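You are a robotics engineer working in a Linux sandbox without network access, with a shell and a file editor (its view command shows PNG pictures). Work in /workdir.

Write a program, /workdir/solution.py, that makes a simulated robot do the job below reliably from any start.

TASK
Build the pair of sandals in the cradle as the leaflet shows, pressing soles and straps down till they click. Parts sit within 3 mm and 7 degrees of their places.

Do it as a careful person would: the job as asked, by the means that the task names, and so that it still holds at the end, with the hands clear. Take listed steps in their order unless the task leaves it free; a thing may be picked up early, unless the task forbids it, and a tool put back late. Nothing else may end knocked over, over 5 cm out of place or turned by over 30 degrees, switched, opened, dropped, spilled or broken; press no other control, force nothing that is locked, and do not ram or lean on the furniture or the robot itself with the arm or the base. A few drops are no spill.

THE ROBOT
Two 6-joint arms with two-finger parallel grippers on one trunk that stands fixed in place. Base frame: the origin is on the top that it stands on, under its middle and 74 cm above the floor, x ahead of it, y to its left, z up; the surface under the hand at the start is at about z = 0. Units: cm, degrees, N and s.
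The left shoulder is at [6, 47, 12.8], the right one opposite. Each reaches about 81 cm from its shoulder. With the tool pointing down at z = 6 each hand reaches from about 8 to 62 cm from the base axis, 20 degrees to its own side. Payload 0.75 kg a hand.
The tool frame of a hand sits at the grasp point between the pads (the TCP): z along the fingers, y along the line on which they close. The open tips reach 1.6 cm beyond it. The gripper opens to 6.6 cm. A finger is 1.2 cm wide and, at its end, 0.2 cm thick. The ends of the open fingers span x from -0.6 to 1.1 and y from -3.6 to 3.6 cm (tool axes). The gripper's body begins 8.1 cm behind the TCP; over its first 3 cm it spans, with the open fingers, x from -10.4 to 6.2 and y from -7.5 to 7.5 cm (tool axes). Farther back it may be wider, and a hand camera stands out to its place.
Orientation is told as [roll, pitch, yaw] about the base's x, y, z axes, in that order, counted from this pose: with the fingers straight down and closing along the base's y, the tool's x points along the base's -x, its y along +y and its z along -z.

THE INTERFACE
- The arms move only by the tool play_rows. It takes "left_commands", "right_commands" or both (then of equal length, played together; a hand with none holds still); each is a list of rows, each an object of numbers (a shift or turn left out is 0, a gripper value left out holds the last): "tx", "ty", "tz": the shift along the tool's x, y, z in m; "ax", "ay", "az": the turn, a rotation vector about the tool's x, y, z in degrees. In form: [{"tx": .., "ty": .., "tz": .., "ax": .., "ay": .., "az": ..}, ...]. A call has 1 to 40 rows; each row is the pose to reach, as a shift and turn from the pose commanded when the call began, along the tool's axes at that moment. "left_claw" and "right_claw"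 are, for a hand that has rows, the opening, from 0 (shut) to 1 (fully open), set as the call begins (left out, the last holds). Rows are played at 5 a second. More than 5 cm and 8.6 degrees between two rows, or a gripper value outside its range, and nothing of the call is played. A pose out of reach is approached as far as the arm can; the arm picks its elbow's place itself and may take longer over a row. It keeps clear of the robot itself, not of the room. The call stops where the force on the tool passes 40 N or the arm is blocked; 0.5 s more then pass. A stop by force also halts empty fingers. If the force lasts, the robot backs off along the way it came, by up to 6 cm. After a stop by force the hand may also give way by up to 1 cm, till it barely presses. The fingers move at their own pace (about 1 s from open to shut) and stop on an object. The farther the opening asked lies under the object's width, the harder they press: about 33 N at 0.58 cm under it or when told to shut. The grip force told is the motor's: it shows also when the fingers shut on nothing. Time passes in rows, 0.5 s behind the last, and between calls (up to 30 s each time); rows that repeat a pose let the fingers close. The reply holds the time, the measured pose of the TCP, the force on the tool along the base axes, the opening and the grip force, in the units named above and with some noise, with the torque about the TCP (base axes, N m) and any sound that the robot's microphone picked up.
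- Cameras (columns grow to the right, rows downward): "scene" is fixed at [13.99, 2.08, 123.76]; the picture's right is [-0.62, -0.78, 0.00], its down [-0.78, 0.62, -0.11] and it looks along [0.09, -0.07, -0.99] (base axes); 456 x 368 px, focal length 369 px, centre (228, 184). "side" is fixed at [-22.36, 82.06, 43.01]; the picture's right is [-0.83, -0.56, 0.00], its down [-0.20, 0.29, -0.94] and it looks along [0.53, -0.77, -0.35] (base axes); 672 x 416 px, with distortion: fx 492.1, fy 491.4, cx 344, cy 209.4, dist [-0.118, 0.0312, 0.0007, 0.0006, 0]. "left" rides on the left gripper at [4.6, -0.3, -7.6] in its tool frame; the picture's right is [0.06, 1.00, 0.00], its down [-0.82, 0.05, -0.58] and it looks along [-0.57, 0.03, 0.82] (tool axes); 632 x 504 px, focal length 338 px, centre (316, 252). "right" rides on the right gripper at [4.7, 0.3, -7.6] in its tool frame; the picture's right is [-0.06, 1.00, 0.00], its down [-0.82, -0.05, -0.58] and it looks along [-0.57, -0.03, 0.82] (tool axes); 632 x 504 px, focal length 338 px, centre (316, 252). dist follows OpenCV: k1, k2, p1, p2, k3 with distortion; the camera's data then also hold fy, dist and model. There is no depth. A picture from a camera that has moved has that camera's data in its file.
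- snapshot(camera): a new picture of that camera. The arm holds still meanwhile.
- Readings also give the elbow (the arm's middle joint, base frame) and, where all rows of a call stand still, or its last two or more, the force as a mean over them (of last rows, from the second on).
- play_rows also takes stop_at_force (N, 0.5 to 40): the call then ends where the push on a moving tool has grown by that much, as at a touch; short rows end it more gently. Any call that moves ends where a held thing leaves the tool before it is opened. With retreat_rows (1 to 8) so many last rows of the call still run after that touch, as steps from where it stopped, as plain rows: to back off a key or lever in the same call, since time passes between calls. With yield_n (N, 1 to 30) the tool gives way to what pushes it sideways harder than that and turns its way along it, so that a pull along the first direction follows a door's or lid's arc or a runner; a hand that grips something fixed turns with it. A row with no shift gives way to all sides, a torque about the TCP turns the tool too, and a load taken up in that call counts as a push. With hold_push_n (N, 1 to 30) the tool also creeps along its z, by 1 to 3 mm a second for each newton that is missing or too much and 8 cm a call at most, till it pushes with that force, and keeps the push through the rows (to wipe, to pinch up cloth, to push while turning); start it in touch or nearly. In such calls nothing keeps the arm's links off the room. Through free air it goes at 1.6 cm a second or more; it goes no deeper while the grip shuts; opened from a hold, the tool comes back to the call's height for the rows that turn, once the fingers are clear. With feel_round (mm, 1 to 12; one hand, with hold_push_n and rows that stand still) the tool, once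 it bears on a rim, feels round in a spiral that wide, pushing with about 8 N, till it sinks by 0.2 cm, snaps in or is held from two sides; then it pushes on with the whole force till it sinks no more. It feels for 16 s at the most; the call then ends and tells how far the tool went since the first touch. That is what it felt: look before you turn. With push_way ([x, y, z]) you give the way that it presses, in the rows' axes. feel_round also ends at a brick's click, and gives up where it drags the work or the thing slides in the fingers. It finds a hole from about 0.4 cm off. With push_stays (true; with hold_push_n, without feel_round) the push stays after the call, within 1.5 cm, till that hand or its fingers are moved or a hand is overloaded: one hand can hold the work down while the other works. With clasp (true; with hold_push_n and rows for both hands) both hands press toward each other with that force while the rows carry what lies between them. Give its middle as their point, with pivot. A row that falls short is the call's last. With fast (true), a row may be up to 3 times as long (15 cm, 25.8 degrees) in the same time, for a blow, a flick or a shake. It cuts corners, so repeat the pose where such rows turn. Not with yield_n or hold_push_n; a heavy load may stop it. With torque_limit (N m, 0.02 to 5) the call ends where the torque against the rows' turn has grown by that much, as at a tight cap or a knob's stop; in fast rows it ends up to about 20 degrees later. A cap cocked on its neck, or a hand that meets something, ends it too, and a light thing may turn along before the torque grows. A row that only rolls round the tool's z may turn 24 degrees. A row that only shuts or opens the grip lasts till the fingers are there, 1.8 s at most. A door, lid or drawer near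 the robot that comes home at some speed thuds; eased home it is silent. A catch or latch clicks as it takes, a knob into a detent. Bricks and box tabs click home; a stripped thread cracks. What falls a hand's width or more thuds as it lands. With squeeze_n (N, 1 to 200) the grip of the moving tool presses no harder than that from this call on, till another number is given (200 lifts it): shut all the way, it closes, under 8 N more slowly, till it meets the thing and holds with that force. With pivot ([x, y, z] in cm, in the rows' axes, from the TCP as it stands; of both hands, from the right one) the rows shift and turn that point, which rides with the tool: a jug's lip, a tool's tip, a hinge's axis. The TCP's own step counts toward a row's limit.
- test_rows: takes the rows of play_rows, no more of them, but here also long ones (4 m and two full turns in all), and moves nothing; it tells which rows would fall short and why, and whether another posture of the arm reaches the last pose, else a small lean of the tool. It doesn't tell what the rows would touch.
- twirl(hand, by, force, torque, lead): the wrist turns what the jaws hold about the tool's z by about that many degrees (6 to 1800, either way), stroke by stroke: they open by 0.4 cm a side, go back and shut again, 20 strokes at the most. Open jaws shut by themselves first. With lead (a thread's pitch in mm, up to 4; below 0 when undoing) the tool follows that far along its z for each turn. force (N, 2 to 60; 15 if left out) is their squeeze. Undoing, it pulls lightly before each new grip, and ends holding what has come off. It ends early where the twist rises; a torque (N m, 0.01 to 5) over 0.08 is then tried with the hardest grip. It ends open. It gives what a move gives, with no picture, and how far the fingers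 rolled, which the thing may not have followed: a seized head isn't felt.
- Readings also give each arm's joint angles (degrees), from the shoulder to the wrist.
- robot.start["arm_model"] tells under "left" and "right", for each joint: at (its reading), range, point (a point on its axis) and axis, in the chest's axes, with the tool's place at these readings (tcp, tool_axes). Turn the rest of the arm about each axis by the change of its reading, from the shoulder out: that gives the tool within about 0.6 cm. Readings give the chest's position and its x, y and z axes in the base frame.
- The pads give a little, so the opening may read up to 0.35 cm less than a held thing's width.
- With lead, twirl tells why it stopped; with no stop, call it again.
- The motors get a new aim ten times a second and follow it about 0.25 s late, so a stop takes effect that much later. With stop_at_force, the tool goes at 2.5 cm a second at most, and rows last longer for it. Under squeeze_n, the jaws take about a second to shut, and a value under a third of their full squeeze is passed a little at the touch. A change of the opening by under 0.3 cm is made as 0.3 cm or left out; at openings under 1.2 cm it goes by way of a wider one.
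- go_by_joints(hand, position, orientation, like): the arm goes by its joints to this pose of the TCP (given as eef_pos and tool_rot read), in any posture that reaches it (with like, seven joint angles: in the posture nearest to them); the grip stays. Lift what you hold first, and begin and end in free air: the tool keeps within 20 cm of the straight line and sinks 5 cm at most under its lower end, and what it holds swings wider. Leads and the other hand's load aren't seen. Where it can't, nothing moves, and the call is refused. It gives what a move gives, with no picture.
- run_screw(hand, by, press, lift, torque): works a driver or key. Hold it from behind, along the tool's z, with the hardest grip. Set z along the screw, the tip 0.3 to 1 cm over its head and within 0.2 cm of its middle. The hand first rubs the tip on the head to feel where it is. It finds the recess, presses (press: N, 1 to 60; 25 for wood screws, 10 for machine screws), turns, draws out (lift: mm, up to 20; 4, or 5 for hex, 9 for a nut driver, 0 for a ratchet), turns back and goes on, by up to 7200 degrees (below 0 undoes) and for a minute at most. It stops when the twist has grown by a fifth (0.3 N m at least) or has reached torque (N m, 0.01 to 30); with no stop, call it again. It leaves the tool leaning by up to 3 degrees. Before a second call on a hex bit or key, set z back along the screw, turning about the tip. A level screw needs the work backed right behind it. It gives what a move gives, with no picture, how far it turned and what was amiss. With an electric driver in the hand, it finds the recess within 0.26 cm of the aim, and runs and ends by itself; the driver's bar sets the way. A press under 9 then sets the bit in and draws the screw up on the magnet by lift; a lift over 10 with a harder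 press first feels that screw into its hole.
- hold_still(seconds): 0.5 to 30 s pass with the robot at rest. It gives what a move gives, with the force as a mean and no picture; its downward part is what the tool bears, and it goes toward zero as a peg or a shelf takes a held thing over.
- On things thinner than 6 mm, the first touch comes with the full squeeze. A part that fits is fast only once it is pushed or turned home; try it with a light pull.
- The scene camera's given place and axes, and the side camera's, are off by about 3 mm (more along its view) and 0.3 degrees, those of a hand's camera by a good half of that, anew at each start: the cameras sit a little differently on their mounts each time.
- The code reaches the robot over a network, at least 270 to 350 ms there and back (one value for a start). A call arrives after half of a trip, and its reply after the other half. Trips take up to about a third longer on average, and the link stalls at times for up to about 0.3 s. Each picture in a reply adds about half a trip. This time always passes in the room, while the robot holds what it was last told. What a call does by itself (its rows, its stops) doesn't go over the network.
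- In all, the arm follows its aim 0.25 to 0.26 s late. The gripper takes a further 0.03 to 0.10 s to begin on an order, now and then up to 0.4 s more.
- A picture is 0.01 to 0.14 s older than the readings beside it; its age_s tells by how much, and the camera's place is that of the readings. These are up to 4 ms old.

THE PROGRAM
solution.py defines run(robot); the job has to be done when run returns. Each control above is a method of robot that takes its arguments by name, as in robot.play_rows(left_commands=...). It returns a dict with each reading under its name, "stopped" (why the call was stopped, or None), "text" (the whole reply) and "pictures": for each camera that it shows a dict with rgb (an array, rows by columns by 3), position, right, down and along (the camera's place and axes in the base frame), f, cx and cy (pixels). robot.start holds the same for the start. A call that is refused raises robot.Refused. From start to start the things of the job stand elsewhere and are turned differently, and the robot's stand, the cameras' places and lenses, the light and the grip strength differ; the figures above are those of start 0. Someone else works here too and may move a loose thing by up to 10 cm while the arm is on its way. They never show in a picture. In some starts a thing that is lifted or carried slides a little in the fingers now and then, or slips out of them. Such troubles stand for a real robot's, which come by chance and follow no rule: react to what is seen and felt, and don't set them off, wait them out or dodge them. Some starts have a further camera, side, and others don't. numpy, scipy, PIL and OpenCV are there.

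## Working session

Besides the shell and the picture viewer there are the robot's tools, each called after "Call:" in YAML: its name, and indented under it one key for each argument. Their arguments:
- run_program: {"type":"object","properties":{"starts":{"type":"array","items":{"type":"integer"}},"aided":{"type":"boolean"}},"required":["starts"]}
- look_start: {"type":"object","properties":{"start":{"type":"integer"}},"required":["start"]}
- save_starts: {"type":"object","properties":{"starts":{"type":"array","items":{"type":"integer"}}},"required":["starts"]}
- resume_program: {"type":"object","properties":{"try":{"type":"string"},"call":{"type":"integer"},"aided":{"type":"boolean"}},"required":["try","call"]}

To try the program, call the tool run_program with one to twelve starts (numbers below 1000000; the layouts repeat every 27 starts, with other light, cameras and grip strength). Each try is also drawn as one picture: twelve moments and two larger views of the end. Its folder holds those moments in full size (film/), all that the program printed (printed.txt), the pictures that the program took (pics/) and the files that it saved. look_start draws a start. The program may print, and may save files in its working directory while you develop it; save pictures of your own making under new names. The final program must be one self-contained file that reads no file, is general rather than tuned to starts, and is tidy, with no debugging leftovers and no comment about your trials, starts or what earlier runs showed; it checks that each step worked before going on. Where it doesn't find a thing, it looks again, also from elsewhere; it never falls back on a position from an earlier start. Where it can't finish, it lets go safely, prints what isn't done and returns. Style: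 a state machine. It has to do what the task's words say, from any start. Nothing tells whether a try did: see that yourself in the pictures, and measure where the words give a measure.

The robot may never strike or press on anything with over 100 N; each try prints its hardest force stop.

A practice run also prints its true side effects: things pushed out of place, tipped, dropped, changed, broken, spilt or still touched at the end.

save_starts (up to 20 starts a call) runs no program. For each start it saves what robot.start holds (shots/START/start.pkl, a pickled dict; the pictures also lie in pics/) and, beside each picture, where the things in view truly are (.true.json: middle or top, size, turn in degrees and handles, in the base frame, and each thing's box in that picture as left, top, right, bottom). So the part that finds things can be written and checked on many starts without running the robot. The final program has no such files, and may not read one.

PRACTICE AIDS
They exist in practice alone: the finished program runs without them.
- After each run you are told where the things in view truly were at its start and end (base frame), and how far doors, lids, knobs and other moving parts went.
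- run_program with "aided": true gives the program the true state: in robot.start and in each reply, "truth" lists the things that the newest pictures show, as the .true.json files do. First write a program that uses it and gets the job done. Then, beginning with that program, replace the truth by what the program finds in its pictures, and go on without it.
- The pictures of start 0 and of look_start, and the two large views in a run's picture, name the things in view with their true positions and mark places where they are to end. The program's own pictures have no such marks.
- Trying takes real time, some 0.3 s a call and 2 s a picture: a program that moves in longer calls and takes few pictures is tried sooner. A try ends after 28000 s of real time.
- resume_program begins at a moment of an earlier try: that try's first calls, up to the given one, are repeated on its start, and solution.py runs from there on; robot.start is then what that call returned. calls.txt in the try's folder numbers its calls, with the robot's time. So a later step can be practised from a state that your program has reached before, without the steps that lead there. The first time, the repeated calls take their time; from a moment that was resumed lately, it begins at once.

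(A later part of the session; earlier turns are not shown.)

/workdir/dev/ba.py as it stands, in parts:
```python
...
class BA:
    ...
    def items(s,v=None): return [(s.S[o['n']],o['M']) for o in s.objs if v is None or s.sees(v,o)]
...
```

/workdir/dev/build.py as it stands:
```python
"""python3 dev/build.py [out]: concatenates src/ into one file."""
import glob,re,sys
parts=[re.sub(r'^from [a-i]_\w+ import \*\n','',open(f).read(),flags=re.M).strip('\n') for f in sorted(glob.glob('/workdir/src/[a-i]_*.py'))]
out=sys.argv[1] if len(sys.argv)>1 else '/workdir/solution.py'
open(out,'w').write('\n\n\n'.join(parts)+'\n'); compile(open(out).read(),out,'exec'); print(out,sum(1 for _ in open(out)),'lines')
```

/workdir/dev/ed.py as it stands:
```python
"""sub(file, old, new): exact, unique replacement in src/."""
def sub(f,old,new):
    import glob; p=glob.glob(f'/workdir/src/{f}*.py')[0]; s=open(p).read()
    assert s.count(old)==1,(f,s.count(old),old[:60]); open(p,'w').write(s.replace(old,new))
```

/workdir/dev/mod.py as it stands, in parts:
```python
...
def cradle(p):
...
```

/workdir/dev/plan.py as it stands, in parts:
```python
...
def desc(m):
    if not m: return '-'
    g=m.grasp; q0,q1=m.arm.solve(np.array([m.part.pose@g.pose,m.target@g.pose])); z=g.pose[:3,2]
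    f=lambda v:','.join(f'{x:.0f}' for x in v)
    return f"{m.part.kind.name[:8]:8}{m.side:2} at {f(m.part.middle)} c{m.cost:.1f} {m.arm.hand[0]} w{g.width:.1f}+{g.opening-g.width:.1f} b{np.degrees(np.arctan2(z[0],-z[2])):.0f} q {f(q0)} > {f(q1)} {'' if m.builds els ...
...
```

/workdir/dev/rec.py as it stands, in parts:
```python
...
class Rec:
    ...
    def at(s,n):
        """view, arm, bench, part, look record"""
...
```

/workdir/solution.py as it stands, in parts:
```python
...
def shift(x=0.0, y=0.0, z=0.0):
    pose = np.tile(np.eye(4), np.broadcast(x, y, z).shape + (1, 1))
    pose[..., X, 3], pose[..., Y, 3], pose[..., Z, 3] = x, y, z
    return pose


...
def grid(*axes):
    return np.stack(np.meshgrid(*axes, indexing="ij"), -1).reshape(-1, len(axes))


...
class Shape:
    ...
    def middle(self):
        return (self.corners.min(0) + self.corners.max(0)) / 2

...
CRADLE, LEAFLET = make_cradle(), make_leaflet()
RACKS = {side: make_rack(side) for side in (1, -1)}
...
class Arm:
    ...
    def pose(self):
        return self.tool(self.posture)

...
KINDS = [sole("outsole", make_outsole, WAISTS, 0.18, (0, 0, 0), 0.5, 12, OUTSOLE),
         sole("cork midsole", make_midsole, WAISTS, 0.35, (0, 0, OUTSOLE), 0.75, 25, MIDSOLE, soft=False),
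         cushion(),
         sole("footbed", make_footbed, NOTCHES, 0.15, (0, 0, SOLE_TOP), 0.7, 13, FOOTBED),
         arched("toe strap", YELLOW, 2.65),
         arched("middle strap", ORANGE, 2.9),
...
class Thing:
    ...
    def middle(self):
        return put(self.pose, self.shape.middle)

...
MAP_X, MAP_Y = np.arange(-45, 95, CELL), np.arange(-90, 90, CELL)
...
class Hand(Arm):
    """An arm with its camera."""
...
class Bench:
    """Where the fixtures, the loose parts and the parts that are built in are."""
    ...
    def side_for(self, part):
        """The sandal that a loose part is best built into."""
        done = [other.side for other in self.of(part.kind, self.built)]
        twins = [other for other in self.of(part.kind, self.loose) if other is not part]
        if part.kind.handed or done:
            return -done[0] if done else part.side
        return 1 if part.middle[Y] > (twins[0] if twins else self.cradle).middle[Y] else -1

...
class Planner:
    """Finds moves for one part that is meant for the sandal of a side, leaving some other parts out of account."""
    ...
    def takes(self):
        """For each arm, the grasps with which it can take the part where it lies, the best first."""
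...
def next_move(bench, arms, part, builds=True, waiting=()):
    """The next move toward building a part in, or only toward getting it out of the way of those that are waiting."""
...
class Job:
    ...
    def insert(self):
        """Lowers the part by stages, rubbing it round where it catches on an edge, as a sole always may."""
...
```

Call:
run_program:
  starts: [147,148,149,150,151,152,153,154,155,156,157,158]

```text
start 147: the program ran to its end; ended at 1426 s after 725 calls; force stops 0; side effects: none; picture: runs/040_start147/film.png
truly, at the start (base frame, cm): left outsole middle [28.1, 8.1, 0.8], turned 0.0 degrees; heel cushion middle [59.3, 18.3, 0.8], turned -163.0 degrees; right outsole middle [31.2, -26.0, 0.8], turned 5.0 degrees; heel cushion middle [42.4, -33.9, 0.8], turned 29.0 degrees; left cork midsole middle [32.5, 19.6, 0.9], turned 11.0 degrees; left footbed middle [33.1, 30.8, 0.4], turned 5.0 degrees; heel strap middle [47.2, 2.8, 1.0], turned -6.0 degrees; ankle strap middle [16.5, -6.6, 0.8], turned -162.0 degrees; middle strap middle [41.4, 33.6, 1.1], turned 24.0 degrees; toe strap middle [47.0, 26.7, 2.0], turned 91.0 degrees; right cork midsole middle [30.7, -35.7, 0.9], turned 0.0 degrees; right footbed middle [26.2, -47.5, 0.4], turned -22.0 degrees; heel strap middle [37.8, -58.2, 0.9], turned -37.0 degrees; ankle strap middle [51.5, -12.3, 0.8], turned 134.0 degrees; middle strap middle [41.6, -47.4, 0.8], turned -64.0 degrees; toe strap middle [55.9, -45.7, 0.8], turned -19.0 degrees
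truly, at the end (base frame, cm): left outsole middle [32.2, -2.5, 2.0], turned 1.0 degrees; heel cushion middle [26.0, -2.5, 3.4], turned 147.0 degrees; right outsole middle [32.2, -13.5, 2.0], turned 0.0 degrees; heel cushion middle [26.0, -13.6, 3.4], turned -122.0 degrees; left cork midsole middle [32.2, -2.5, 3.0], turned 1.0 degrees; left footbed middle [32.2, -2.5, 3.9], turned 1.0 degrees; heel strap middle [26.4, -2.4, 5.1], turned 0.0 degrees; ankle strap middle [31.5, -2.3, 5.4], turned -179.0 degrees; middle strap middle [34.5, -2.3, 4.9], turned -179.0 degrees; toe strap middle [37.4, -2.5, 4.5], turned -179.0 degrees; right cork midsole middle [32.2, -13.5, 3.0], turned 0.0 degrees; right footbed middle [32.2, -13.5, 3.9], turned 1.0 degrees; heel strap middle [26.3, -13.7, 5.1], turned 0.0 degrees; ankle strap middle [31.5, -13.7, 5.4], turned -179.0 degrees; middle strap middle [34.4, -13.7, 4.9], turned 180.0 degrees; toe strap middle [37.4, -13.4, 4.5], turned -180.0 degrees
Both sandals are built.
Slides in the fingers: 0. Troubles: the footbed isn't where it was.

start 148: the program ran to its end; ended at 1500 s after 789 calls; force stops 0; side effects: none; picture: runs/040_start148/film.png
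truly, at the start (base frame, cm): left outsole middle [30.0, 14.8, 0.8], turned 0.0 degrees; heel cushion middle [56.3, 35.9, 0.8], turned -63.0 degrees; right outsole middle [30.8, -19.5, 0.8], turned 1.0 degrees; heel cushion middle [58.1, -46.4, 0.8], turned 67.0 degrees; left cork midsole middle [28.9, 24.9, 0.9], turned 10.0 degrees; left footbed middle [32.3, 35.6, 0.4], turned -7.0 degrees; heel strap middle [31.5, 47.7, 0.9], turned -12.0 degrees; ankle strap middle [62.0, 24.0, 0.8], turned -109.0 degrees; middle strap middle [39.7, 38.0, 1.2], turned 76.0 degrees; toe strap middle [27.6, 37.0, 1.5], turned 96.0 degrees; right cork midsole middle [29.4, -30.3, 0.9], turned 2.0 degrees; right footbed middle [31.8, -42.5, 0.4], turned -22.0 degrees; heel strap middle [31.1, -44.9, 1.2], turned -97.0 degrees; ankle strap middle [62.1, -32.6, 0.8], turned 93.0 degrees; middle strap middle [9.3, -28.6, 0.8], turned -9.0 degrees; toe strap middle [42.1, -30.1, 0.8], turned 42.0 degrees
truly, at the end (base frame, cm): left outsole middle [32.1, 2.5, 2.0], turned 0.0 degrees; heel cushion middle [25.9, 2.6, 3.4], turned -79.0 degrees; right outsole middle [32.3, -8.5, 2.0], turned 0.0 degrees; heel cushion middle [26.0, -8.6, 3.4], turned -93.0 degrees; left cork midsole middle [32.1, 2.5, 3.0], turned 0.0 degrees; left footbed middle [32.1, 2.5, 3.9], turned 0.0 degrees; heel strap middle [26.3, 2.7, 5.1], turned 1.0 degrees; ankle strap middle [31.4, 2.7, 5.4], turned -180.0 degrees; middle strap middle [34.4, 2.7, 4.9], turned 180.0 degrees; toe strap middle [37.3, 2.4, 4.5], turned 179.0 degrees; right cork midsole middle [32.3, -8.5, 3.0], turned 0.0 degrees; right footbed middle [32.3, -8.5, 3.9], turned 0.0 degrees; heel strap middle [26.4, -8.7, 5.1], turned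 0.0 degrees; ankle strap middle [31.6, -8.7, 5.4], turned -179.0 degrees; middle strap middle [34.5, -8.7, 4.9], turned -180.0 degrees; toe strap middle [37.4, -8.4, 4.5], turned 180.0 degrees
Both sandals are built.
Slides in the fingers: 1. Troubles: none.

start 149: the program ran to its end; ended at 1364 s after 686 calls; force stops 0; side effects: none; picture: runs/040_start149/film.png
truly, at the start (base frame, cm): left outsole middle [28.7, 14.5, 0.8], turned 7.0 degrees; heel cushion middle [56.8, 36.1, 0.8], turned -41.0 degrees; right outsole middle [23.4, -20.5, 0.8], turned -7.0 degrees; heel cushion middle [25.5, -57.1, 0.8], turned -48.0 degrees; left cork midsole middle [33.0, 24.7, 0.9], turned 6.0 degrees; left footbed middle [30.7, 34.6, 0.4], turned 0.0 degrees; heel strap middle [38.1, 45.0, 0.9], turned -130.0 degrees; ankle strap middle [46.9, 3.3, 0.8], turned 125.0 degrees; middle strap middle [15.0, 33.2, 0.8], turned -72.0 degrees; toe strap middle [25.1, 48.9, 0.8], turned -53.0 degrees; right cork midsole middle [29.8, -30.1, 0.9], turned -1.0 degrees; right footbed middle [25.9, -45.2, 0.4], turned 5.0 degrees; heel strap middle [31.7, -42.4, 1.2], turned -110.0 degrees; ankle strap middle [39.9, -19.8, 0.8], turned -163.0 degrees; middle strap middle [41.7, -50.6, 0.8], turned -70.0 degrees; toe strap middle [60.9, -45.9, 0.8], turned 59.0 degrees
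truly, at the end (base frame, cm): left outsole middle [32.2, 2.5, 2.0], turned 0.0 degrees; heel cushion middle [26.0, 2.5, 3.4], turned -72.0 degrees; right outsole middle [32.2, -8.5, 2.0], turned 0.0 degrees; heel cushion middle [25.9, -8.6, 3.4], turned 162.0 degrees; left cork midsole middle [32.2, 2.5, 3.0], turned 0.0 degrees; left footbed middle [32.2, 2.5, 3.9], turned 0.0 degrees; heel strap middle [26.4, 2.6, 5.1], turned 0.0 degrees; ankle strap middle [31.5, 2.7, 5.4], turned 180.0 degrees; middle strap middle [34.5, 2.7, 4.9], turned 180.0 degrees; toe strap middle [37.4, 2.4, 4.5], turned -179.0 degrees; right cork midsole middle [32.2, -8.5, 3.0], turned 0.0 degrees; right footbed middle [32.2, -8.5, 3.9], turned 0.0 degrees; heel strap middle [26.4, -8.7, 5.1], turned 0.0 degrees; ankle strap middle [31.5, -8.7, 5.4], turned -180.0 degrees; middle strap middle [34.5, -8.7, 4.9], turned -180.0 degrees; toe strap middle [37.4, -8.4, 4.5], turned -180.0 degrees
Both sandals are built.
Slides in the fingers: 0. Troubles: none.

start 150: the program ran to its end; ended at 1765 s after 877 calls; force stops 0; side effects: none; picture: runs/040_start150/film.png
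truly, at the start (base frame, cm): left outsole middle [30.7, 14.7, 0.8], turned 0.0 degrees; heel cushion middle [62.3, 18.8, 0.8], turned -146.0 degrees; right outsole middle [28.9, -20.8, 0.8], turned 3.0 degrees; heel cushion middle [59.7, -40.1, 0.8], turned -123.0 degrees; left cork midsole middle [24.1, 23.8, 0.9], turned 177.0 degrees; left footbed middle [25.6, 38.3, 0.4], turned 2.0 degrees; heel strap middle [33.4, 45.3, 0.9], turned 96.0 degrees; ankle strap middle [59.6, 42.3, 0.8], turned 60.0 degrees; middle strap middle [43.0, 16.4, 0.8], turned -1.0 degrees; toe strap middle [49.3, 46.7, 0.8], turned -42.0 degrees; right cork midsole middle [30.2, -31.1, 0.9], turned -5.0 degrees; right footbed middle [27.0, -42.0, 0.4], turned 0.0 degrees; heel strap middle [26.3, -54.0, 0.9], turned 61.0 degrees; ankle strap middle [21.8, -12.9, 2.9], turned 32.0 degrees; middle strap middle [52.5, -41.0, 0.8], turned 65.0 degrees; toe strap middle [35.4, -45.9, 1.2], turned -52.0 degrees
truly, at the end (base frame, cm): left outsole middle [32.2, 2.6, 2.0], turned 0.0 degrees; heel cushion middle [26.0, 2.7, 3.4], turned -156.0 degrees; right outsole middle [32.2, -8.6, 2.0], turned 0.0 degrees; heel cushion middle [26.0, -8.6, 3.4], turned -124.0 degrees; left cork midsole middle [32.2, 2.6, 3.0], turned 0.0 degrees; left footbed middle [32.2, 2.6, 3.9], turned 0.0 degrees; heel strap middle [26.3, 2.8, 5.1], turned 0.0 degrees; ankle strap middle [31.5, 2.8, 5.4], turned 179.0 degrees; middle strap middle [34.4, 2.8, 4.9], turned -180.0 degrees; toe strap middle [37.3, 2.5, 4.5], turned -179.0 degrees; right cork midsole middle [32.2, -8.6, 3.0], turned 0.0 degrees; right footbed middle [32.2, -8.6, 3.9], turned 0.0 degrees; heel strap middle [26.4, -8.7, 5.1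], turned 0.0 degrees; ankle strap middle [31.5, -8.8, 5.4], turned 179.0 degrees; middle strap middle [34.5, -8.8, 4.9], turned 180.0 degrees; toe strap middle [37.4, -8.5, 4.5], turned -179.0 degrees
Both sandals are built.
Slides in the fingers: 3. Troubles: stopped in row 6 (right hand): the held thing left the tool; the commanded pose is now the measured one; the cork midsole isn't in the fingers; stopped in row 3 (left hand): the held thing left the tool; the commanded pose is now the measured one; the toe strap isn't in the fingers.

start 151: the program ran to its end; ended at 1484 s after 779 calls; force stops 0; side effects: none; picture: runs/040_start151/film.png
truly, at the start (base frame, cm): left outsole middle [58.5, 34.9, 0.8], turned 109.0 degrees; heel cushion middle [18.8, 47.6, 0.8], turned 71.0 degrees; right outsole middle [23.4, -21.0, 0.8], turned -4.0 degrees; heel cushion middle [34.8, -49.5, 0.8], turned -130.0 degrees; left cork midsole middle [12.7, 22.0, 0.9], turned 166.0 degrees; left footbed middle [33.4, 29.5, 0.4], turned -6.0 degrees; heel strap middle [45.1, 10.9, 1.6], turned 140.0 degrees; ankle strap middle [36.1, 28.9, 1.5], turned 177.0 degrees; middle strap middle [28.9, 16.1, 0.8], turned -88.0 degrees; toe strap middle [29.5, 42.2, 0.8], turned 14.0 degrees; right cork midsole middle [31.8, -30.9, 0.9], turned 5.0 degrees; right footbed middle [29.2, -40.2, 0.4], turned -1.0 degrees; heel strap middle [27.5, -43.2, 1.1], turned -7.0 degrees; ankle strap middle [63.8, -32.9, 0.8], turned -28.0 degrees; middle strap middle [52.4, -35.2, 0.8], turned -97.0 degrees; toe strap middle [42.4, -52.0, 0.8], turned 166.0 degrees
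truly, at the end (base frame, cm): left outsole middle [32.2, 2.6, 2.0], turned 0.0 degrees; heel cushion middle [26.0, 2.6, 3.4], turned -102.0 degrees; right outsole middle [32.2, -8.6, 2.0], turned 0.0 degrees; heel cushion middle [26.0, -8.7, 3.4], turned 102.0 degrees; left cork midsole middle [32.2, 2.6, 3.0], turned 0.0 degrees; left footbed middle [32.2, 2.6, 3.9], turned 0.0 degrees; heel strap middle [26.4, 2.7, 5.1], turned 1.0 degrees; ankle strap middle [31.6, 2.8, 5.4], turned -180.0 degrees; middle strap middle [34.5, 2.8, 4.9], turned 180.0 degrees; toe strap middle [37.4, 2.5, 4.5], turned 180.0 degrees; right cork midsole middle [32.2, -8.6, 3.0], turned 0.0 degrees; right footbed middle [32.2, -8.6, 3.9], turned 0.0 degrees; heel strap middle [26.4, -8.8, 5.1], turned 0.0 degrees; ankle strap middle [31.5, -8.8, 5.4], turned -180.0 degrees; middle strap middle [34.5, -8.8, 4.9], turned -180.0 degrees; toe strap middle [37.4, -8.5, 4.5], turned -179.0 degrees
Both sandals are built.
Slides in the fingers: 1. Troubles: the outsole isn't where it was.

start 152: the program ran to its end; ended at 1609 s after 821 calls; force stops 0; side effects: none; picture: runs/040_start152/film.png
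truly, at the start (base frame, cm): left outsole middle [27.3, 13.9, 0.8], turned 8.0 degrees; heel cushion middle [30.8, 41.7, 0.8], turned -170.0 degrees; right outsole middle [23.1, -20.2, 0.8], turned -171.0 degrees; heel cushion middle [42.8, -54.2, 0.8], turned -121.0 degrees; left cork midsole middle [30.4, 23.8, 0.9], turned -1.0 degrees; left footbed middle [30.7, 34.6, 0.4], turned 0.0 degrees; heel strap middle [28.2, 48.0, 0.9], turned 10.0 degrees; ankle strap middle [40.2, 48.8, 0.8], turned -68.0 degrees; middle strap middle [56.8, 31.5, 0.8], turned -153.0 degrees; toe strap middle [25.0, 32.7, 1.4], turned -105.0 degrees; right cork midsole middle [21.4, -31.0, 0.9], turned -5.0 degrees; right footbed middle [34.0, -44.6, 0.4], turned 4.0 degrees; heel strap middle [64.3, -25.1, 0.9], turned -28.0 degrees; ankle strap middle [46.3, -4.8, 0.8], turned 133.0 degrees; middle strap middle [37.8, -33.7, 0.8], turned -108.0 degrees; toe strap middle [24.5, -48.1, 1.2], turned -160.0 degrees
truly, at the end (base frame, cm): left outsole middle [32.2, 2.5, 2.0], turned 0.0 degrees; heel cushion middle [26.0, 2.6, 3.4], turned 30.0 degrees; right outsole middle [32.2, -8.6, 2.0], turned 0.0 degrees; heel cushion middle [26.0, -8.6, 3.4], turned 122.0 degrees; left cork midsole middle [32.2, 2.5, 3.0], turned 0.0 degrees; left footbed middle [32.2, 2.5, 3.9], turned 0.0 degrees; heel strap middle [26.3, 2.6, 5.1], turned 0.0 degrees; ankle strap middle [31.5, 2.7, 5.4], turned 179.0 degrees; middle strap middle [34.4, 2.7, 4.9], turned 180.0 degrees; toe strap middle [37.4, 2.4, 4.5], turned -180.0 degrees; right cork midsole middle [32.2, -8.6, 3.0], turned 0.0 degrees; right footbed middle [32.2, -8.6, 3.9], turned 0.0 degrees; heel strap middle [26.3, -8.7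, 5.1], turned -1.0 degrees; ankle strap middle [31.5, -8.8, 5.4], turned -180.0 degrees; middle strap middle [34.4, -8.7, 4.9], turned -180.0 degrees; toe strap middle [37.3, -8.4, 4.5], turned -179.0 degrees
Both sandals are built.
Slides in the fingers: 0. Troubles: the middle strap isn't where it was.

start 153: the program ran to its end; ended at 1502 s after 743 calls; force stops 0; side effects: none; picture: runs/040_start153/film.png
truly, at the start (base frame, cm): left outsole middle [23.8, 19.5, 0.8], turned -120.0 degrees; heel cushion middle [40.9, 47.9, 0.8], turned 22.0 degrees; right outsole middle [30.5, -20.4, 0.8], turned 8.0 degrees; heel cushion middle [8.0, -17.1, 0.8], turned -42.0 degrees; left cork midsole middle [47.4, -4.4, 0.9], turned 90.0 degrees; left footbed middle [20.2, 35.5, 0.4], turned -4.0 degrees; heel strap middle [30.5, 35.3, 1.0], turned -102.0 degrees; ankle strap middle [37.5, 23.7, 0.8], turned -9.0 degrees; middle strap middle [36.0, 42.2, 0.8], turned 144.0 degrees; toe strap middle [54.3, 21.4, 0.8], turned 169.0 degrees; right cork midsole middle [30.3, -30.5, 0.9], turned -2.0 degrees; right footbed middle [32.3, -40.0, 0.4], turned 3.0 degrees; heel strap middle [37.9, -48.3, 0.9], turned -173.0 degrees; ankle strap middle [11.8, -2.4, 0.8], turned 179.0 degrees; middle strap middle [65.3, -41.2, 0.8], turned -88.0 degrees; toe strap middle [54.7, -34.7, 0.8], turned 30.0 degrees
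truly, at the end (base frame, cm): left outsole middle [32.2, 2.5, 2.0], turned 0.0 degrees; heel cushion middle [25.9, 2.5, 3.4], turned 11.0 degrees; right outsole middle [32.2, -8.6, 2.0], turned 0.0 degrees; heel cushion middle [25.9, -8.7, 3.4], turned 150.0 degrees; left cork midsole middle [32.2, 2.5, 3.0], turned 1.0 degrees; left footbed middle [32.2, 2.5, 3.9], turned 1.0 degrees; heel strap middle [26.4, 2.6, 5.1], turned 1.0 degrees; ankle strap middle [31.5, 2.7, 5.4], turned -179.0 degrees; middle strap middle [34.4, 2.7, 4.9], turned -179.0 degrees; toe strap middle [37.4, 2.5, 4.5], turned -180.0 degrees; right cork midsole middle [32.2, -8.6, 3.0], turned 1.0 degrees; right footbed middle [32.2, -8.6, 3.9], turned 1.0 degrees; heel strap middle [26.3, -8.8, 5.1], turned 1.0 degrees; ankle strap middle [31.5, -8.8, 5.4], turned -179.0 degrees; middle strap middle [34.4, -8.7, 4.9], turned -179.0 degrees; toe strap middle [37.3, -8.4, 4.5], turned -179.0 degrees
Both sandals are built.
Slides in the fingers: 1. Troubles: none.

start 154: the program ran to its end; ended at 1667 s after 867 calls; force stops 0; side effects: none; picture: runs/040_start154/film.png
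truly, at the start (base frame, cm): left outsole middle [31.2, 13.1, 0.8], turned -7.0 degrees; heel cushion middle [21.0, 47.0, 0.8], turned -169.0 degrees; right outsole middle [30.7, -20.8, 0.8], turned 0.0 degrees; heel cushion middle [40.0, -50.4, 0.8], turned -5.0 degrees; left cork midsole middle [23.6, 24.5, 0.9], turned -3.0 degrees; left footbed middle [27.6, 37.1, 0.4], turned 26.0 degrees; heel strap middle [43.3, 41.7, 0.9], turned 93.0 degrees; ankle strap middle [65.3, 28.4, 0.8], turned -63.0 degrees; middle strap middle [48.2, 1.7, 0.8], turned -89.0 degrees; toe strap middle [33.8, 40.9, 1.3], turned 11.0 degrees; right cork midsole middle [19.4, -30.6, 0.9], turned -1.0 degrees; right footbed middle [24.5, -42.9, 0.4], turned -10.0 degrees; heel strap middle [24.1, -56.0, 0.9], turned 152.0 degrees; ankle strap middle [39.2, -31.5, 0.8], turned -89.0 degrees; middle strap middle [25.6, -43.3, 1.5], turned 169.0 degrees; toe strap middle [58.0, -37.0, 0.8], turned -113.0 degrees
truly, at the end (base frame, cm): left outsole middle [32.2, 2.5, 2.0], turned 0.0 degrees; heel cushion middle [26.0, 2.6, 3.4], turned 54.0 degrees; right outsole middle [32.2, -8.5, 2.0], turned 0.0 degrees; heel cushion middle [25.9, -8.6, 3.4], turned -161.0 degrees; left cork midsole middle [32.2, 2.5, 3.0], turned 0.0 degrees; left footbed middle [32.2, 2.5, 3.9], turned 0.0 degrees; heel strap middle [26.4, 2.6, 5.1], turned 0.0 degrees; ankle strap middle [31.5, 2.7, 5.4], turned 179.0 degrees; middle strap middle [34.4, 2.7, 4.9], turned 180.0 degrees; toe strap middle [37.4, 2.4, 4.5], turned 180.0 degrees; right cork midsole middle [32.2, -8.5, 3.0], turned 0.0 degrees; right footbed middle [32.2, -8.5, 3.9], turned 1.0 degrees; heel strap middle [26.4, -8.7, 5.1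], turned 1.0 degrees; ankle strap middle [31.5, -8.7, 5.4], turned -180.0 degrees; middle strap middle [34.5, -8.7, 4.9], turned -180.0 degrees; toe strap middle [37.4, -8.4, 4.5], turned -179.0 degrees
Both sandals are built.
Slides in the fingers: 2. Troubles: stopped in row 17 (right hand): the held thing left the tool; the commanded pose is now the measured one; the toe strap isn't in the fingers.

start 155: the program ran to its end; ended at 1567 s after 839 calls; force stops 0; side effects: none; picture: runs/040_start155/film.png
truly, at the start (base frame, cm): left outsole middle [46.2, 42.7, 0.8], turned 171.0 degrees; heel cushion middle [58.6, 25.5, 0.8], turned -17.0 degrees; right outsole middle [28.6, -25.8, 0.8], turned 175.0 degrees; heel cushion middle [12.4, -34.5, 0.8], turned 173.0 degrees; left cork midsole middle [23.1, 12.5, 0.9], turned 135.0 degrees; left footbed middle [27.5, 27.1, 0.4], turned 7.0 degrees; heel strap middle [21.8, 39.4, 0.9], turned 11.0 degrees; ankle strap middle [54.2, 17.3, 0.8], turned -160.0 degrees; middle strap middle [36.8, 10.0, 0.8], turned 168.0 degrees; toe strap middle [28.1, 31.1, 1.2], turned 89.0 degrees; right cork midsole middle [30.7, -35.7, 0.9], turned 0.0 degrees; right footbed middle [30.5, -46.1, 0.4], turned -5.0 degrees; heel strap middle [47.6, -13.0, 0.9], turned -145.0 degrees; ankle strap middle [47.6, -6.5, 0.8], turned 16.0 degrees; middle strap middle [16.3, -58.5, 0.8], turned 159.0 degrees; toe strap middle [24.7, -59.9, 0.8], turned 33.0 degrees
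truly, at the end (base frame, cm): left outsole middle [32.1, -2.4, 2.0], turned 0.0 degrees; heel cushion middle [25.9, -2.4, 3.4], turned -38.0 degrees; right outsole middle [32.1, -13.6, 2.0], turned -1.0 degrees; heel cushion middle [25.9, -13.6, 3.4], turned 58.0 degrees; left cork midsole middle [32.1, -2.4, 3.0], turned 0.0 degrees; left footbed middle [32.1, -2.4, 3.9], turned 0.0 degrees; heel strap middle [21.8, 39.4, 0.9], turned 11.0 degrees; ankle strap middle [54.2, 17.3, 0.8], turned -160.0 degrees; middle strap middle [34.4, -2.2, 4.9], turned 179.0 degrees; toe strap middle [37.3, -2.5, 4.5], turned 179.0 degrees; right cork midsole middle [32.1, -13.6, 3.0], turned 0.0 degrees; right footbed middle [32.1, -13.6, 3.9], turned 0.0 degrees; heel strap middle [47.6, -13.0, 0.9], turned -145.0 degrees; ankle strap middle [47.6, -6.5, 0.8], turned 16.0 degrees; middle strap middle [16.3, -58.5, 0.8], turned 159.0 degrees; toe strap middle [37.3, -13.5, 4.5], turned -180.0 degrees
Not done: right middle strap, left ankle strap, right ankle strap, left heel strap, right heel strap.
Slides in the fingers: 0. Troubles: the heel cushion isn't where it was; no hand gets the middle strap built in; no hand gets the middle strap built in; no hand gets the middle strap built in; no hand gets the middle strap built in; no hand gets the middle strap built in.

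start 156: the program ran to its end; ended at 1674 s after 877 calls; force stops 0; side effects: none; picture: runs/040_start156/film.png
truly, at the start (base frame, cm): left outsole middle [30.7, 14.7, 0.8], turned 0.0 degrees; heel cushion middle [32.8, 50.7, 0.8], turned -88.0 degrees; right outsole middle [29.5, -18.8, 0.8], turned 173.0 degrees; heel cushion middle [53.3, -45.4, 0.8], turned 10.0 degrees; left cork midsole middle [24.4, 24.2, 0.9], turned -5.0 degrees; left footbed middle [25.1, 35.0, 0.4], turned 12.0 degrees; heel strap middle [43.0, 14.3, 0.9], turned 86.0 degrees; ankle strap middle [60.3, 36.3, 0.8], turned 20.0 degrees; middle strap middle [17.2, 7.9, 0.8], turned -156.0 degrees; toe strap middle [53.4, 34.3, 0.8], turned -156.0 degrees; right cork midsole middle [28.9, -30.2, 0.9], turned -5.0 degrees; right footbed middle [30.8, -40.7, 0.4], turned -2.0 degrees; heel strap middle [33.0, -56.7, 0.9], turned -28.0 degrees; ankle strap middle [36.1, -48.4, 0.8], turned 132.0 degrees; middle strap middle [29.2, -44.3, 1.2], turned -127.0 degrees; toe strap middle [43.3, -24.6, 0.8], turned 30.0 degrees
truly, at the end (base frame, cm): left outsole middle [32.3, 2.6, 2.0], turned 0.0 degrees; heel cushion middle [26.0, 2.6, 3.4], turned -103.0 degrees; right outsole middle [32.2, -8.5, 2.0], turned 0.0 degrees; heel cushion middle [26.0, -8.5, 3.4], turned -147.0 degrees; left cork midsole middle [32.3, 2.6, 3.0], turned 0.0 degrees; left footbed middle [32.3, 2.6, 3.9], turned 0.0 degrees; heel strap middle [26.4, 2.7, 5.1], turned 0.0 degrees; ankle strap middle [31.6, 2.8, 5.4], turned 180.0 degrees; middle strap middle [34.5, 2.7, 4.9], turned 180.0 degrees; toe strap middle [37.4, 2.4, 4.5], turned 179.0 degrees; right cork midsole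 middle [32.2, -8.5, 3.0], turned 0.0 degrees; right footbed middle [32.2, -8.5, 3.9], turned 0.0 degrees; heel strap middle [26.4, -8.6, 5.1], turned -1.0 degrees; ankle strap middle [31.6, -8.7, 5.4], turned 179.0 degrees; middle strap middle [34.5, -8.7, 4.9], turned 180.0 degrees; toe strap middle [37.4, -8.4, 4.5], turned -180.0 degrees
Both sandals are built.
Slides in the fingers: 1. Troubles: the outsole isn't where it was; the outsole doesn't lie in its place.

start 157: the program ran to its end; ended at 1333 s after 680 calls; force stops 0; side effects: none; picture: runs/040_start157/film.png
truly, at the start (base frame, cm): left outsole middle [30.7, 14.7, 0.8], turned 0.0 degrees; heel cushion middle [39.8, 23.2, 0.8], turned 0.0 degrees; right outsole middle [48.0, -3.9, 0.8], turned 88.0 degrees; heel cushion middle [42.8, -52.5, 0.8], turned 176.0 degrees; left cork midsole middle [20.5, 23.3, 0.9], turned 2.0 degrees; left footbed middle [31.4, 33.6, 0.4], turned 7.0 degrees; heel strap middle [32.2, 47.0, 0.9], turned -81.0 degrees; ankle strap middle [43.2, 45.9, 0.8], turned 107.0 degrees; middle strap middle [26.8, 34.7, 1.5], turned 120.0 degrees; toe strap middle [15.6, 31.6, 0.8], turned 90.0 degrees; right cork midsole middle [31.2, -24.8, 0.9], turned 7.0 degrees; right footbed middle [31.1, -37.7, 0.4], turned 1.0 degrees; heel strap middle [33.3, -45.8, 0.9], turned -141.0 degrees; ankle strap middle [19.9, -37.5, 1.1], turned -176.0 degrees; middle strap middle [42.5, -58.6, 0.8], turned 130.0 degrees; toe strap middle [34.5, -55.8, 0.8], turned -71.0 degrees
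truly, at the end (base frame, cm): left outsole middle [32.3, 2.6, 2.0], turned 0.0 degrees; heel cushion middle [26.0, 2.6, 3.4], turned -8.0 degrees; right outsole middle [32.2, -8.6, 2.0], turned 0.0 degrees; heel cushion middle [25.9, -8.7, 3.4], turned 50.0 degrees; left cork midsole middle [32.3, 2.6, 3.0], turned 0.0 degrees; left footbed middle [32.3, 2.6, 3.9], turned 0.0 degrees; heel strap middle [26.4, 2.7, 5.1], turned 1.0 degrees; ankle strap middle [31.6, 2.8, 5.4], turned -180.0 degrees; middle strap middle [34.5, 2.7, 4.9], turned 180.0 degrees; toe strap middle [37.4, 2.4, 4.5], turned 180.0 degrees; right cork midsole middle [32.2, -8.6, 3.0], turned 0.0 degrees; right footbed middle [32.2, -8.6, 3.9], turned 0.0 degrees; heel strap middle [26.3, -8.7, 5.1], turned 0.0 degrees; ankle strap middle [31.5, -8.8, 5.4], turned 180.0 degrees; middle strap middle [34.4, -8.7, 4.9], turned -179.0 degrees; toe strap middle [37.3, -8.4, 4.5], turned -180.0 degrees
Both sandals are built.
Slides in the fingers: 0. Troubles: the footbed isn't where it was.

start 158: the program ran to its end; ended at 1822 s after 861 calls; force stops 0; side effects: none; picture: runs/040_start158/film.png
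truly, at the start (base frame, cm): left outsole middle [27.8, 14.6, 0.8], turned 9.0 degrees; heel cushion middle [63.1, 29.0, 0.8], turned 38.0 degrees; right outsole middle [28.2, -21.0, 0.8], turned -7.0 degrees; heel cushion middle [39.7, -30.2, 0.8], turned 143.0 degrees; left cork midsole middle [30.7, 24.6, 0.9], turned 0.0 degrees; left footbed middle [27.0, 38.7, 0.4], turned -14.0 degrees; heel strap middle [56.8, 41.9, 0.9], turned -160.0 degrees; ankle strap middle [30.6, 40.8, 1.2], turned 108.0 degrees; middle strap middle [21.1, 37.6, 1.2], turned -154.0 degrees; toe strap middle [52.8, 32.1, 0.8], turned 25.0 degrees; right cork midsole middle [16.2, -30.9, 0.9], turned 1.0 degrees; right footbed middle [25.0, -44.2, 0.4], turned 15.0 degrees; heel strap middle [37.6, -42.6, 0.9], turned -15.0 degrees; ankle strap middle [58.3, -40.3, 0.8], turned 22.0 degrees; middle strap middle [57.6, -26.1, 0.8], turned 43.0 degrees; toe strap middle [22.5, -43.7, 1.4], turned 146.0 degrees
truly, at the end (base frame, cm): left outsole middle [32.3, 2.6, 2.0], turned -1.0 degrees; heel cushion middle [26.0, 2.7, 3.4], turned -63.0 degrees; right outsole middle [32.2, -8.5, 2.0], turned 0.0 degrees; heel cushion middle [26.0, -8.6, 3.4], turned 3.0 degrees; left cork midsole middle [32.3, 2.6, 3.0], turned -1.0 degrees; left footbed middle [32.3, 2.6, 3.9], turned -1.0 degrees; heel strap middle [26.4, 2.8, 5.1], turned 0.0 degrees; ankle strap middle [31.6, 2.8, 5.4], turned 179.0 degrees; middle strap middle [34.5, 2.7, 4.9], turned 179.0 degrees; toe strap middle [37.4, 2.4, 4.5], turned 180.0 degrees; right cork midsole middle [32.2, -8.5, 3.0], turned 0.0 degrees; right footbed middle [32.2, -8.6, 3.9], turned 0.0 degrees; heel strap middle [26.4, -8.7, 5.1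], turned 0.0 degrees; ankle strap middle [31.5, -8.8, 5.4], turned 179.0 degrees; middle strap middle [34.5, -8.7, 4.9], turned -180.0 degrees; toe strap middle [37.4, -8.4, 4.5], turned -179.0 degrees
Both sandals are built.
Slides in the fingers: 2. Troubles: stopped in row 4 (right hand): the held thing left the tool; the commanded pose is now the measured one; the cork midsole isn't in the fingers; stopped in row 7 (left hand): the held thing left the tool; the commanded pose is now the measured one; the heel cushion isn't in the fingers; the heel cushion isn't where it was; the heel cushion isn't where it was.
```

View /workdir/runs/040_start155/film.png

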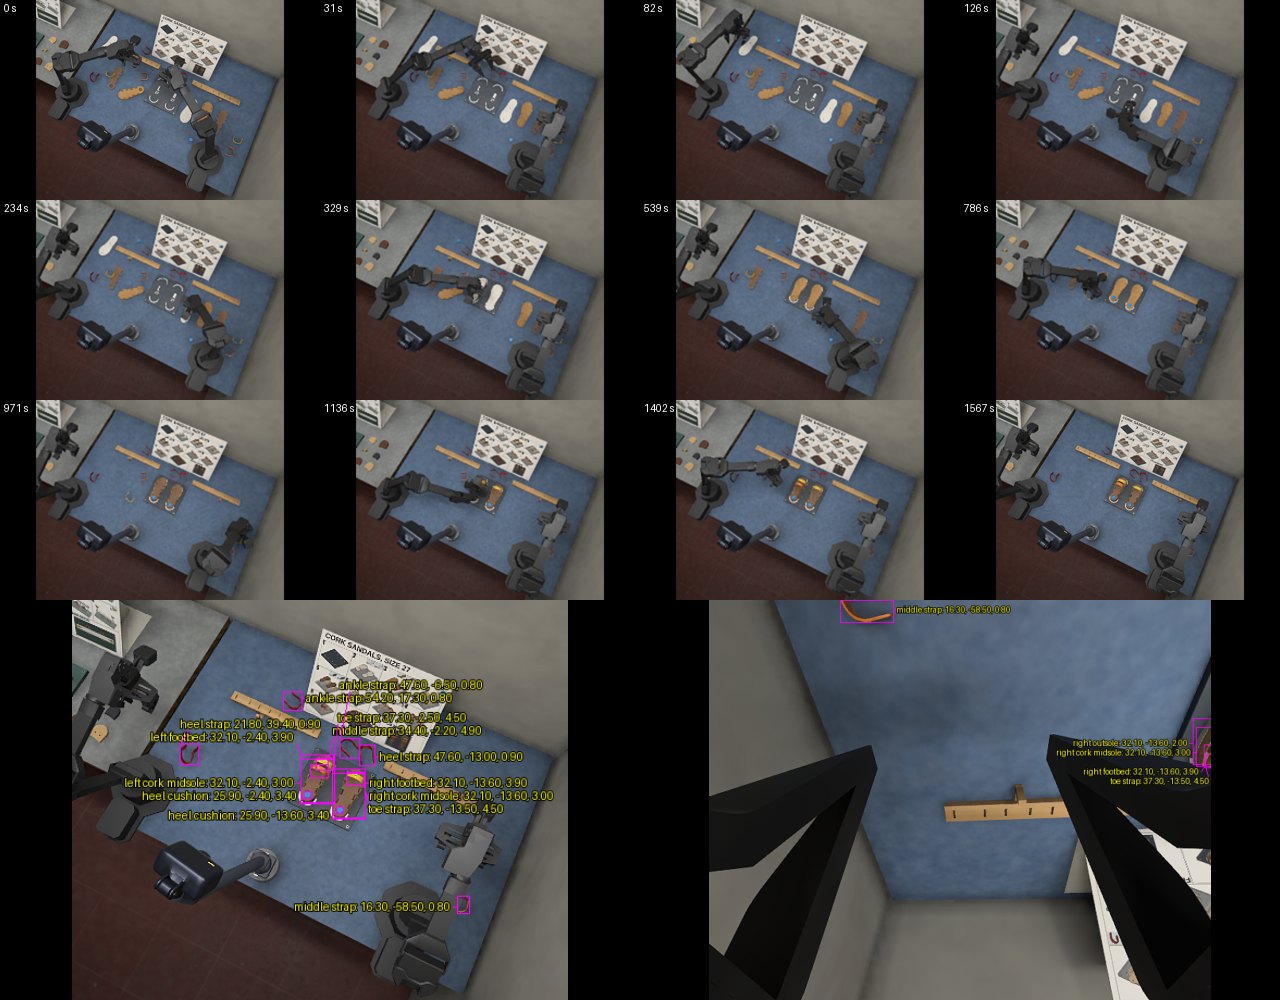

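```bash
cd /workdir && md5sum solution.py
ls -d runs/*start{20,47,74,101,128,155}; cat > dev/strap20.py <<'E'
import sys; sys.path[:0]=['/workdir/dev']
from rec import *
from plan import desc
import time, e_room
for run in ('027_start47','030_start74'):
    R=Rec(run)
    ns=[n for n,l in R.looks.items() if l['part'] and l['part'][0]==5 and l['state']=='approach' and l['part'][2][1,3]<-50]
    v,a,B,part,L=R.at(ns[0]); print(run,ns,part.middle,'cradle',B.cradle.pose[:2,3])
    cells=grid(MAP_X,MAP_Y); to_arm=np.hypot(cells[:,0]-6,abs(cells[:,1])-47).reshape(B.room.shape); room=B.room.copy()
    for h in (5,8):
        B.room=np.where((room==8)&(to_arm<11),h,room).astype('f4')
        P=Planner(B,[a],part,B.side_for(part)); T=P.takes(); t=time.time()
        print(' h',h,'takes',[(len(g.cost),g.cost[:5]) for g in T.values()],desc(next_move(B,[a],part)),round(time.time()-t))
E
python3 dev/strap20.py
```

```text
f045c423765f059cc7be967831dd44bf  solution.py
runs/027_start47
runs/030_start74
runs/031_start101
runs/033_start128
runs/040_start155
027_start47 [665] [ 17. -59.   1.] cradle [32. -8.]
 h 5 takes [(8, array([1., 1., 2., 2., 2.]))] middle s-1 at 17,-59,1 c4.6 r w0.3+1.8 b90 q -44,-18,153,2,45,-106 > 38,-4,138,2,46,-107 ASIDE 25,-33,1 1
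 h 8 takes [] - 0
030_start74 [702] [ 17. -59.   1.] cradle [32. -8.]
 h 5 takes [(8, array([1., 1., 2., 2., 2.]))] middle s-1 at 17,-59,1 c4.6 r w0.3+1.8 b90 q -44,-17,152,2,46,-106 > 38,-3,138,2,46,-107 ASIDE 25,-33,1 0
 h 8 takes [] - 0ls: cannot access 'runs/*start20': No such file or directory
```

```bash
cd /workdir && python3 - <<'E'
import sys; sys.path.insert(0,'dev')
from ed import sub
sub('e_room','8 * (to_arm < 11)','5 * (to_arm < 11)')
E
python3 dev/build.py && cp solution.py dev/candidate_041.py && md5sum solution.py && awk 'length>120' solution.py | wc -l && diff dev/candidate_039.py solution.py
cat > dev/takes_all.py <<'E'
"""For every recorded approach: how many grasps the planner has, also with the part's estimate 0.3 cm off."""
import sys; sys.path[:0]=['/workdir/dev']
from rec import *
seen={}
for f in sorted(glob.glob('/workdir/runs/*/rec.pkl'))[::-1]:
    run=f.split('/')[-2]; s=int(run.split('start')[1])%27
    if s in seen or run[:3]<'025' or run[:3]>'030': continue
    R=Rec(run); ns=[n for n,l in R.looks.items() if l['part'] and l['state']=='approach']
    if len(ns)<16: continue
    seen[s]=run
    if s%2!=int(sys.argv[1]): continue
    for n in ns:
        L=R.looks[n]; a=Hand(None,L['hand']); a.errors=L['errors']
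        th=lambda t:Thing(KINDS[t[0]].shapes[t[1]],t[2],KINDS[t[0]],t[1])
        B=Bench([Thing(sh,p) for sh,p in zip((CRADLE,RACKS[1],RACKS[-1],LEAFLET),L['fixtures'])]); B.loose=[th(t) for t in L['loose']]; B.built=[th(t) for t in L['built']]
        part=next((t for t in B.loose if np.allclose(t.pose,L['part'][2])),None)
        if part is None: continue
        P=Planner(B,[a],part,1); p0=part.pose.copy(); out=[]
        for dx,dy in ((0,0),(.3,0),(-.3,0),(0,.3),(0,-.3)):
            part.pose=shift(dx,dy)@p0; T=P.takes(); out.append((len(T[a].cost),round(float(T[a].cost[0]),1)) if T else (0,99))
            if out[0][0]>20 and out[0][1]<3: break
        if min(o[0] for o in out)<3 or max(o[1] for o in out)>8: print(s,run,part.kind.name,part.middle.round(1),out,flush=True)
print('layouts',len(seen),sorted(set(range(27))-set(seen)))
E
(timeout 560 python3 dev/takes_all.py 0 > /tmp/t0.txt 2>&1 &); timeout 560 python3 dev/takes_all.py 1 > /tmp/t1.txt 2>&1; sleep 15; cat /tmp/t0.txt /tmp/t1.txt
```

```text
/workdir/solution.py 2395 lines
78d2fdb1062304746096f82a0319c105  solution.py
0
1077c1077
<                       8 * (to_arm < 11), 17 * (to_arm < 8), 12 * ((x < 6) & (np.abs(np.abs(y) - 47) < 8))], 0)
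---
>                       5 * (to_arm < 11), 17 * (to_arm < 8), 12 * ((x < 6) & (np.abs(np.abs(y) - 47) < 8))], 0)
layouts 27 []
1 030_start82 heel strap [56.5 23.6  2.9] [(2, 2.2), (2, 2.5), (2, 1.9), (2, 2.1), (2, 2.5)]
layouts 27 []
```

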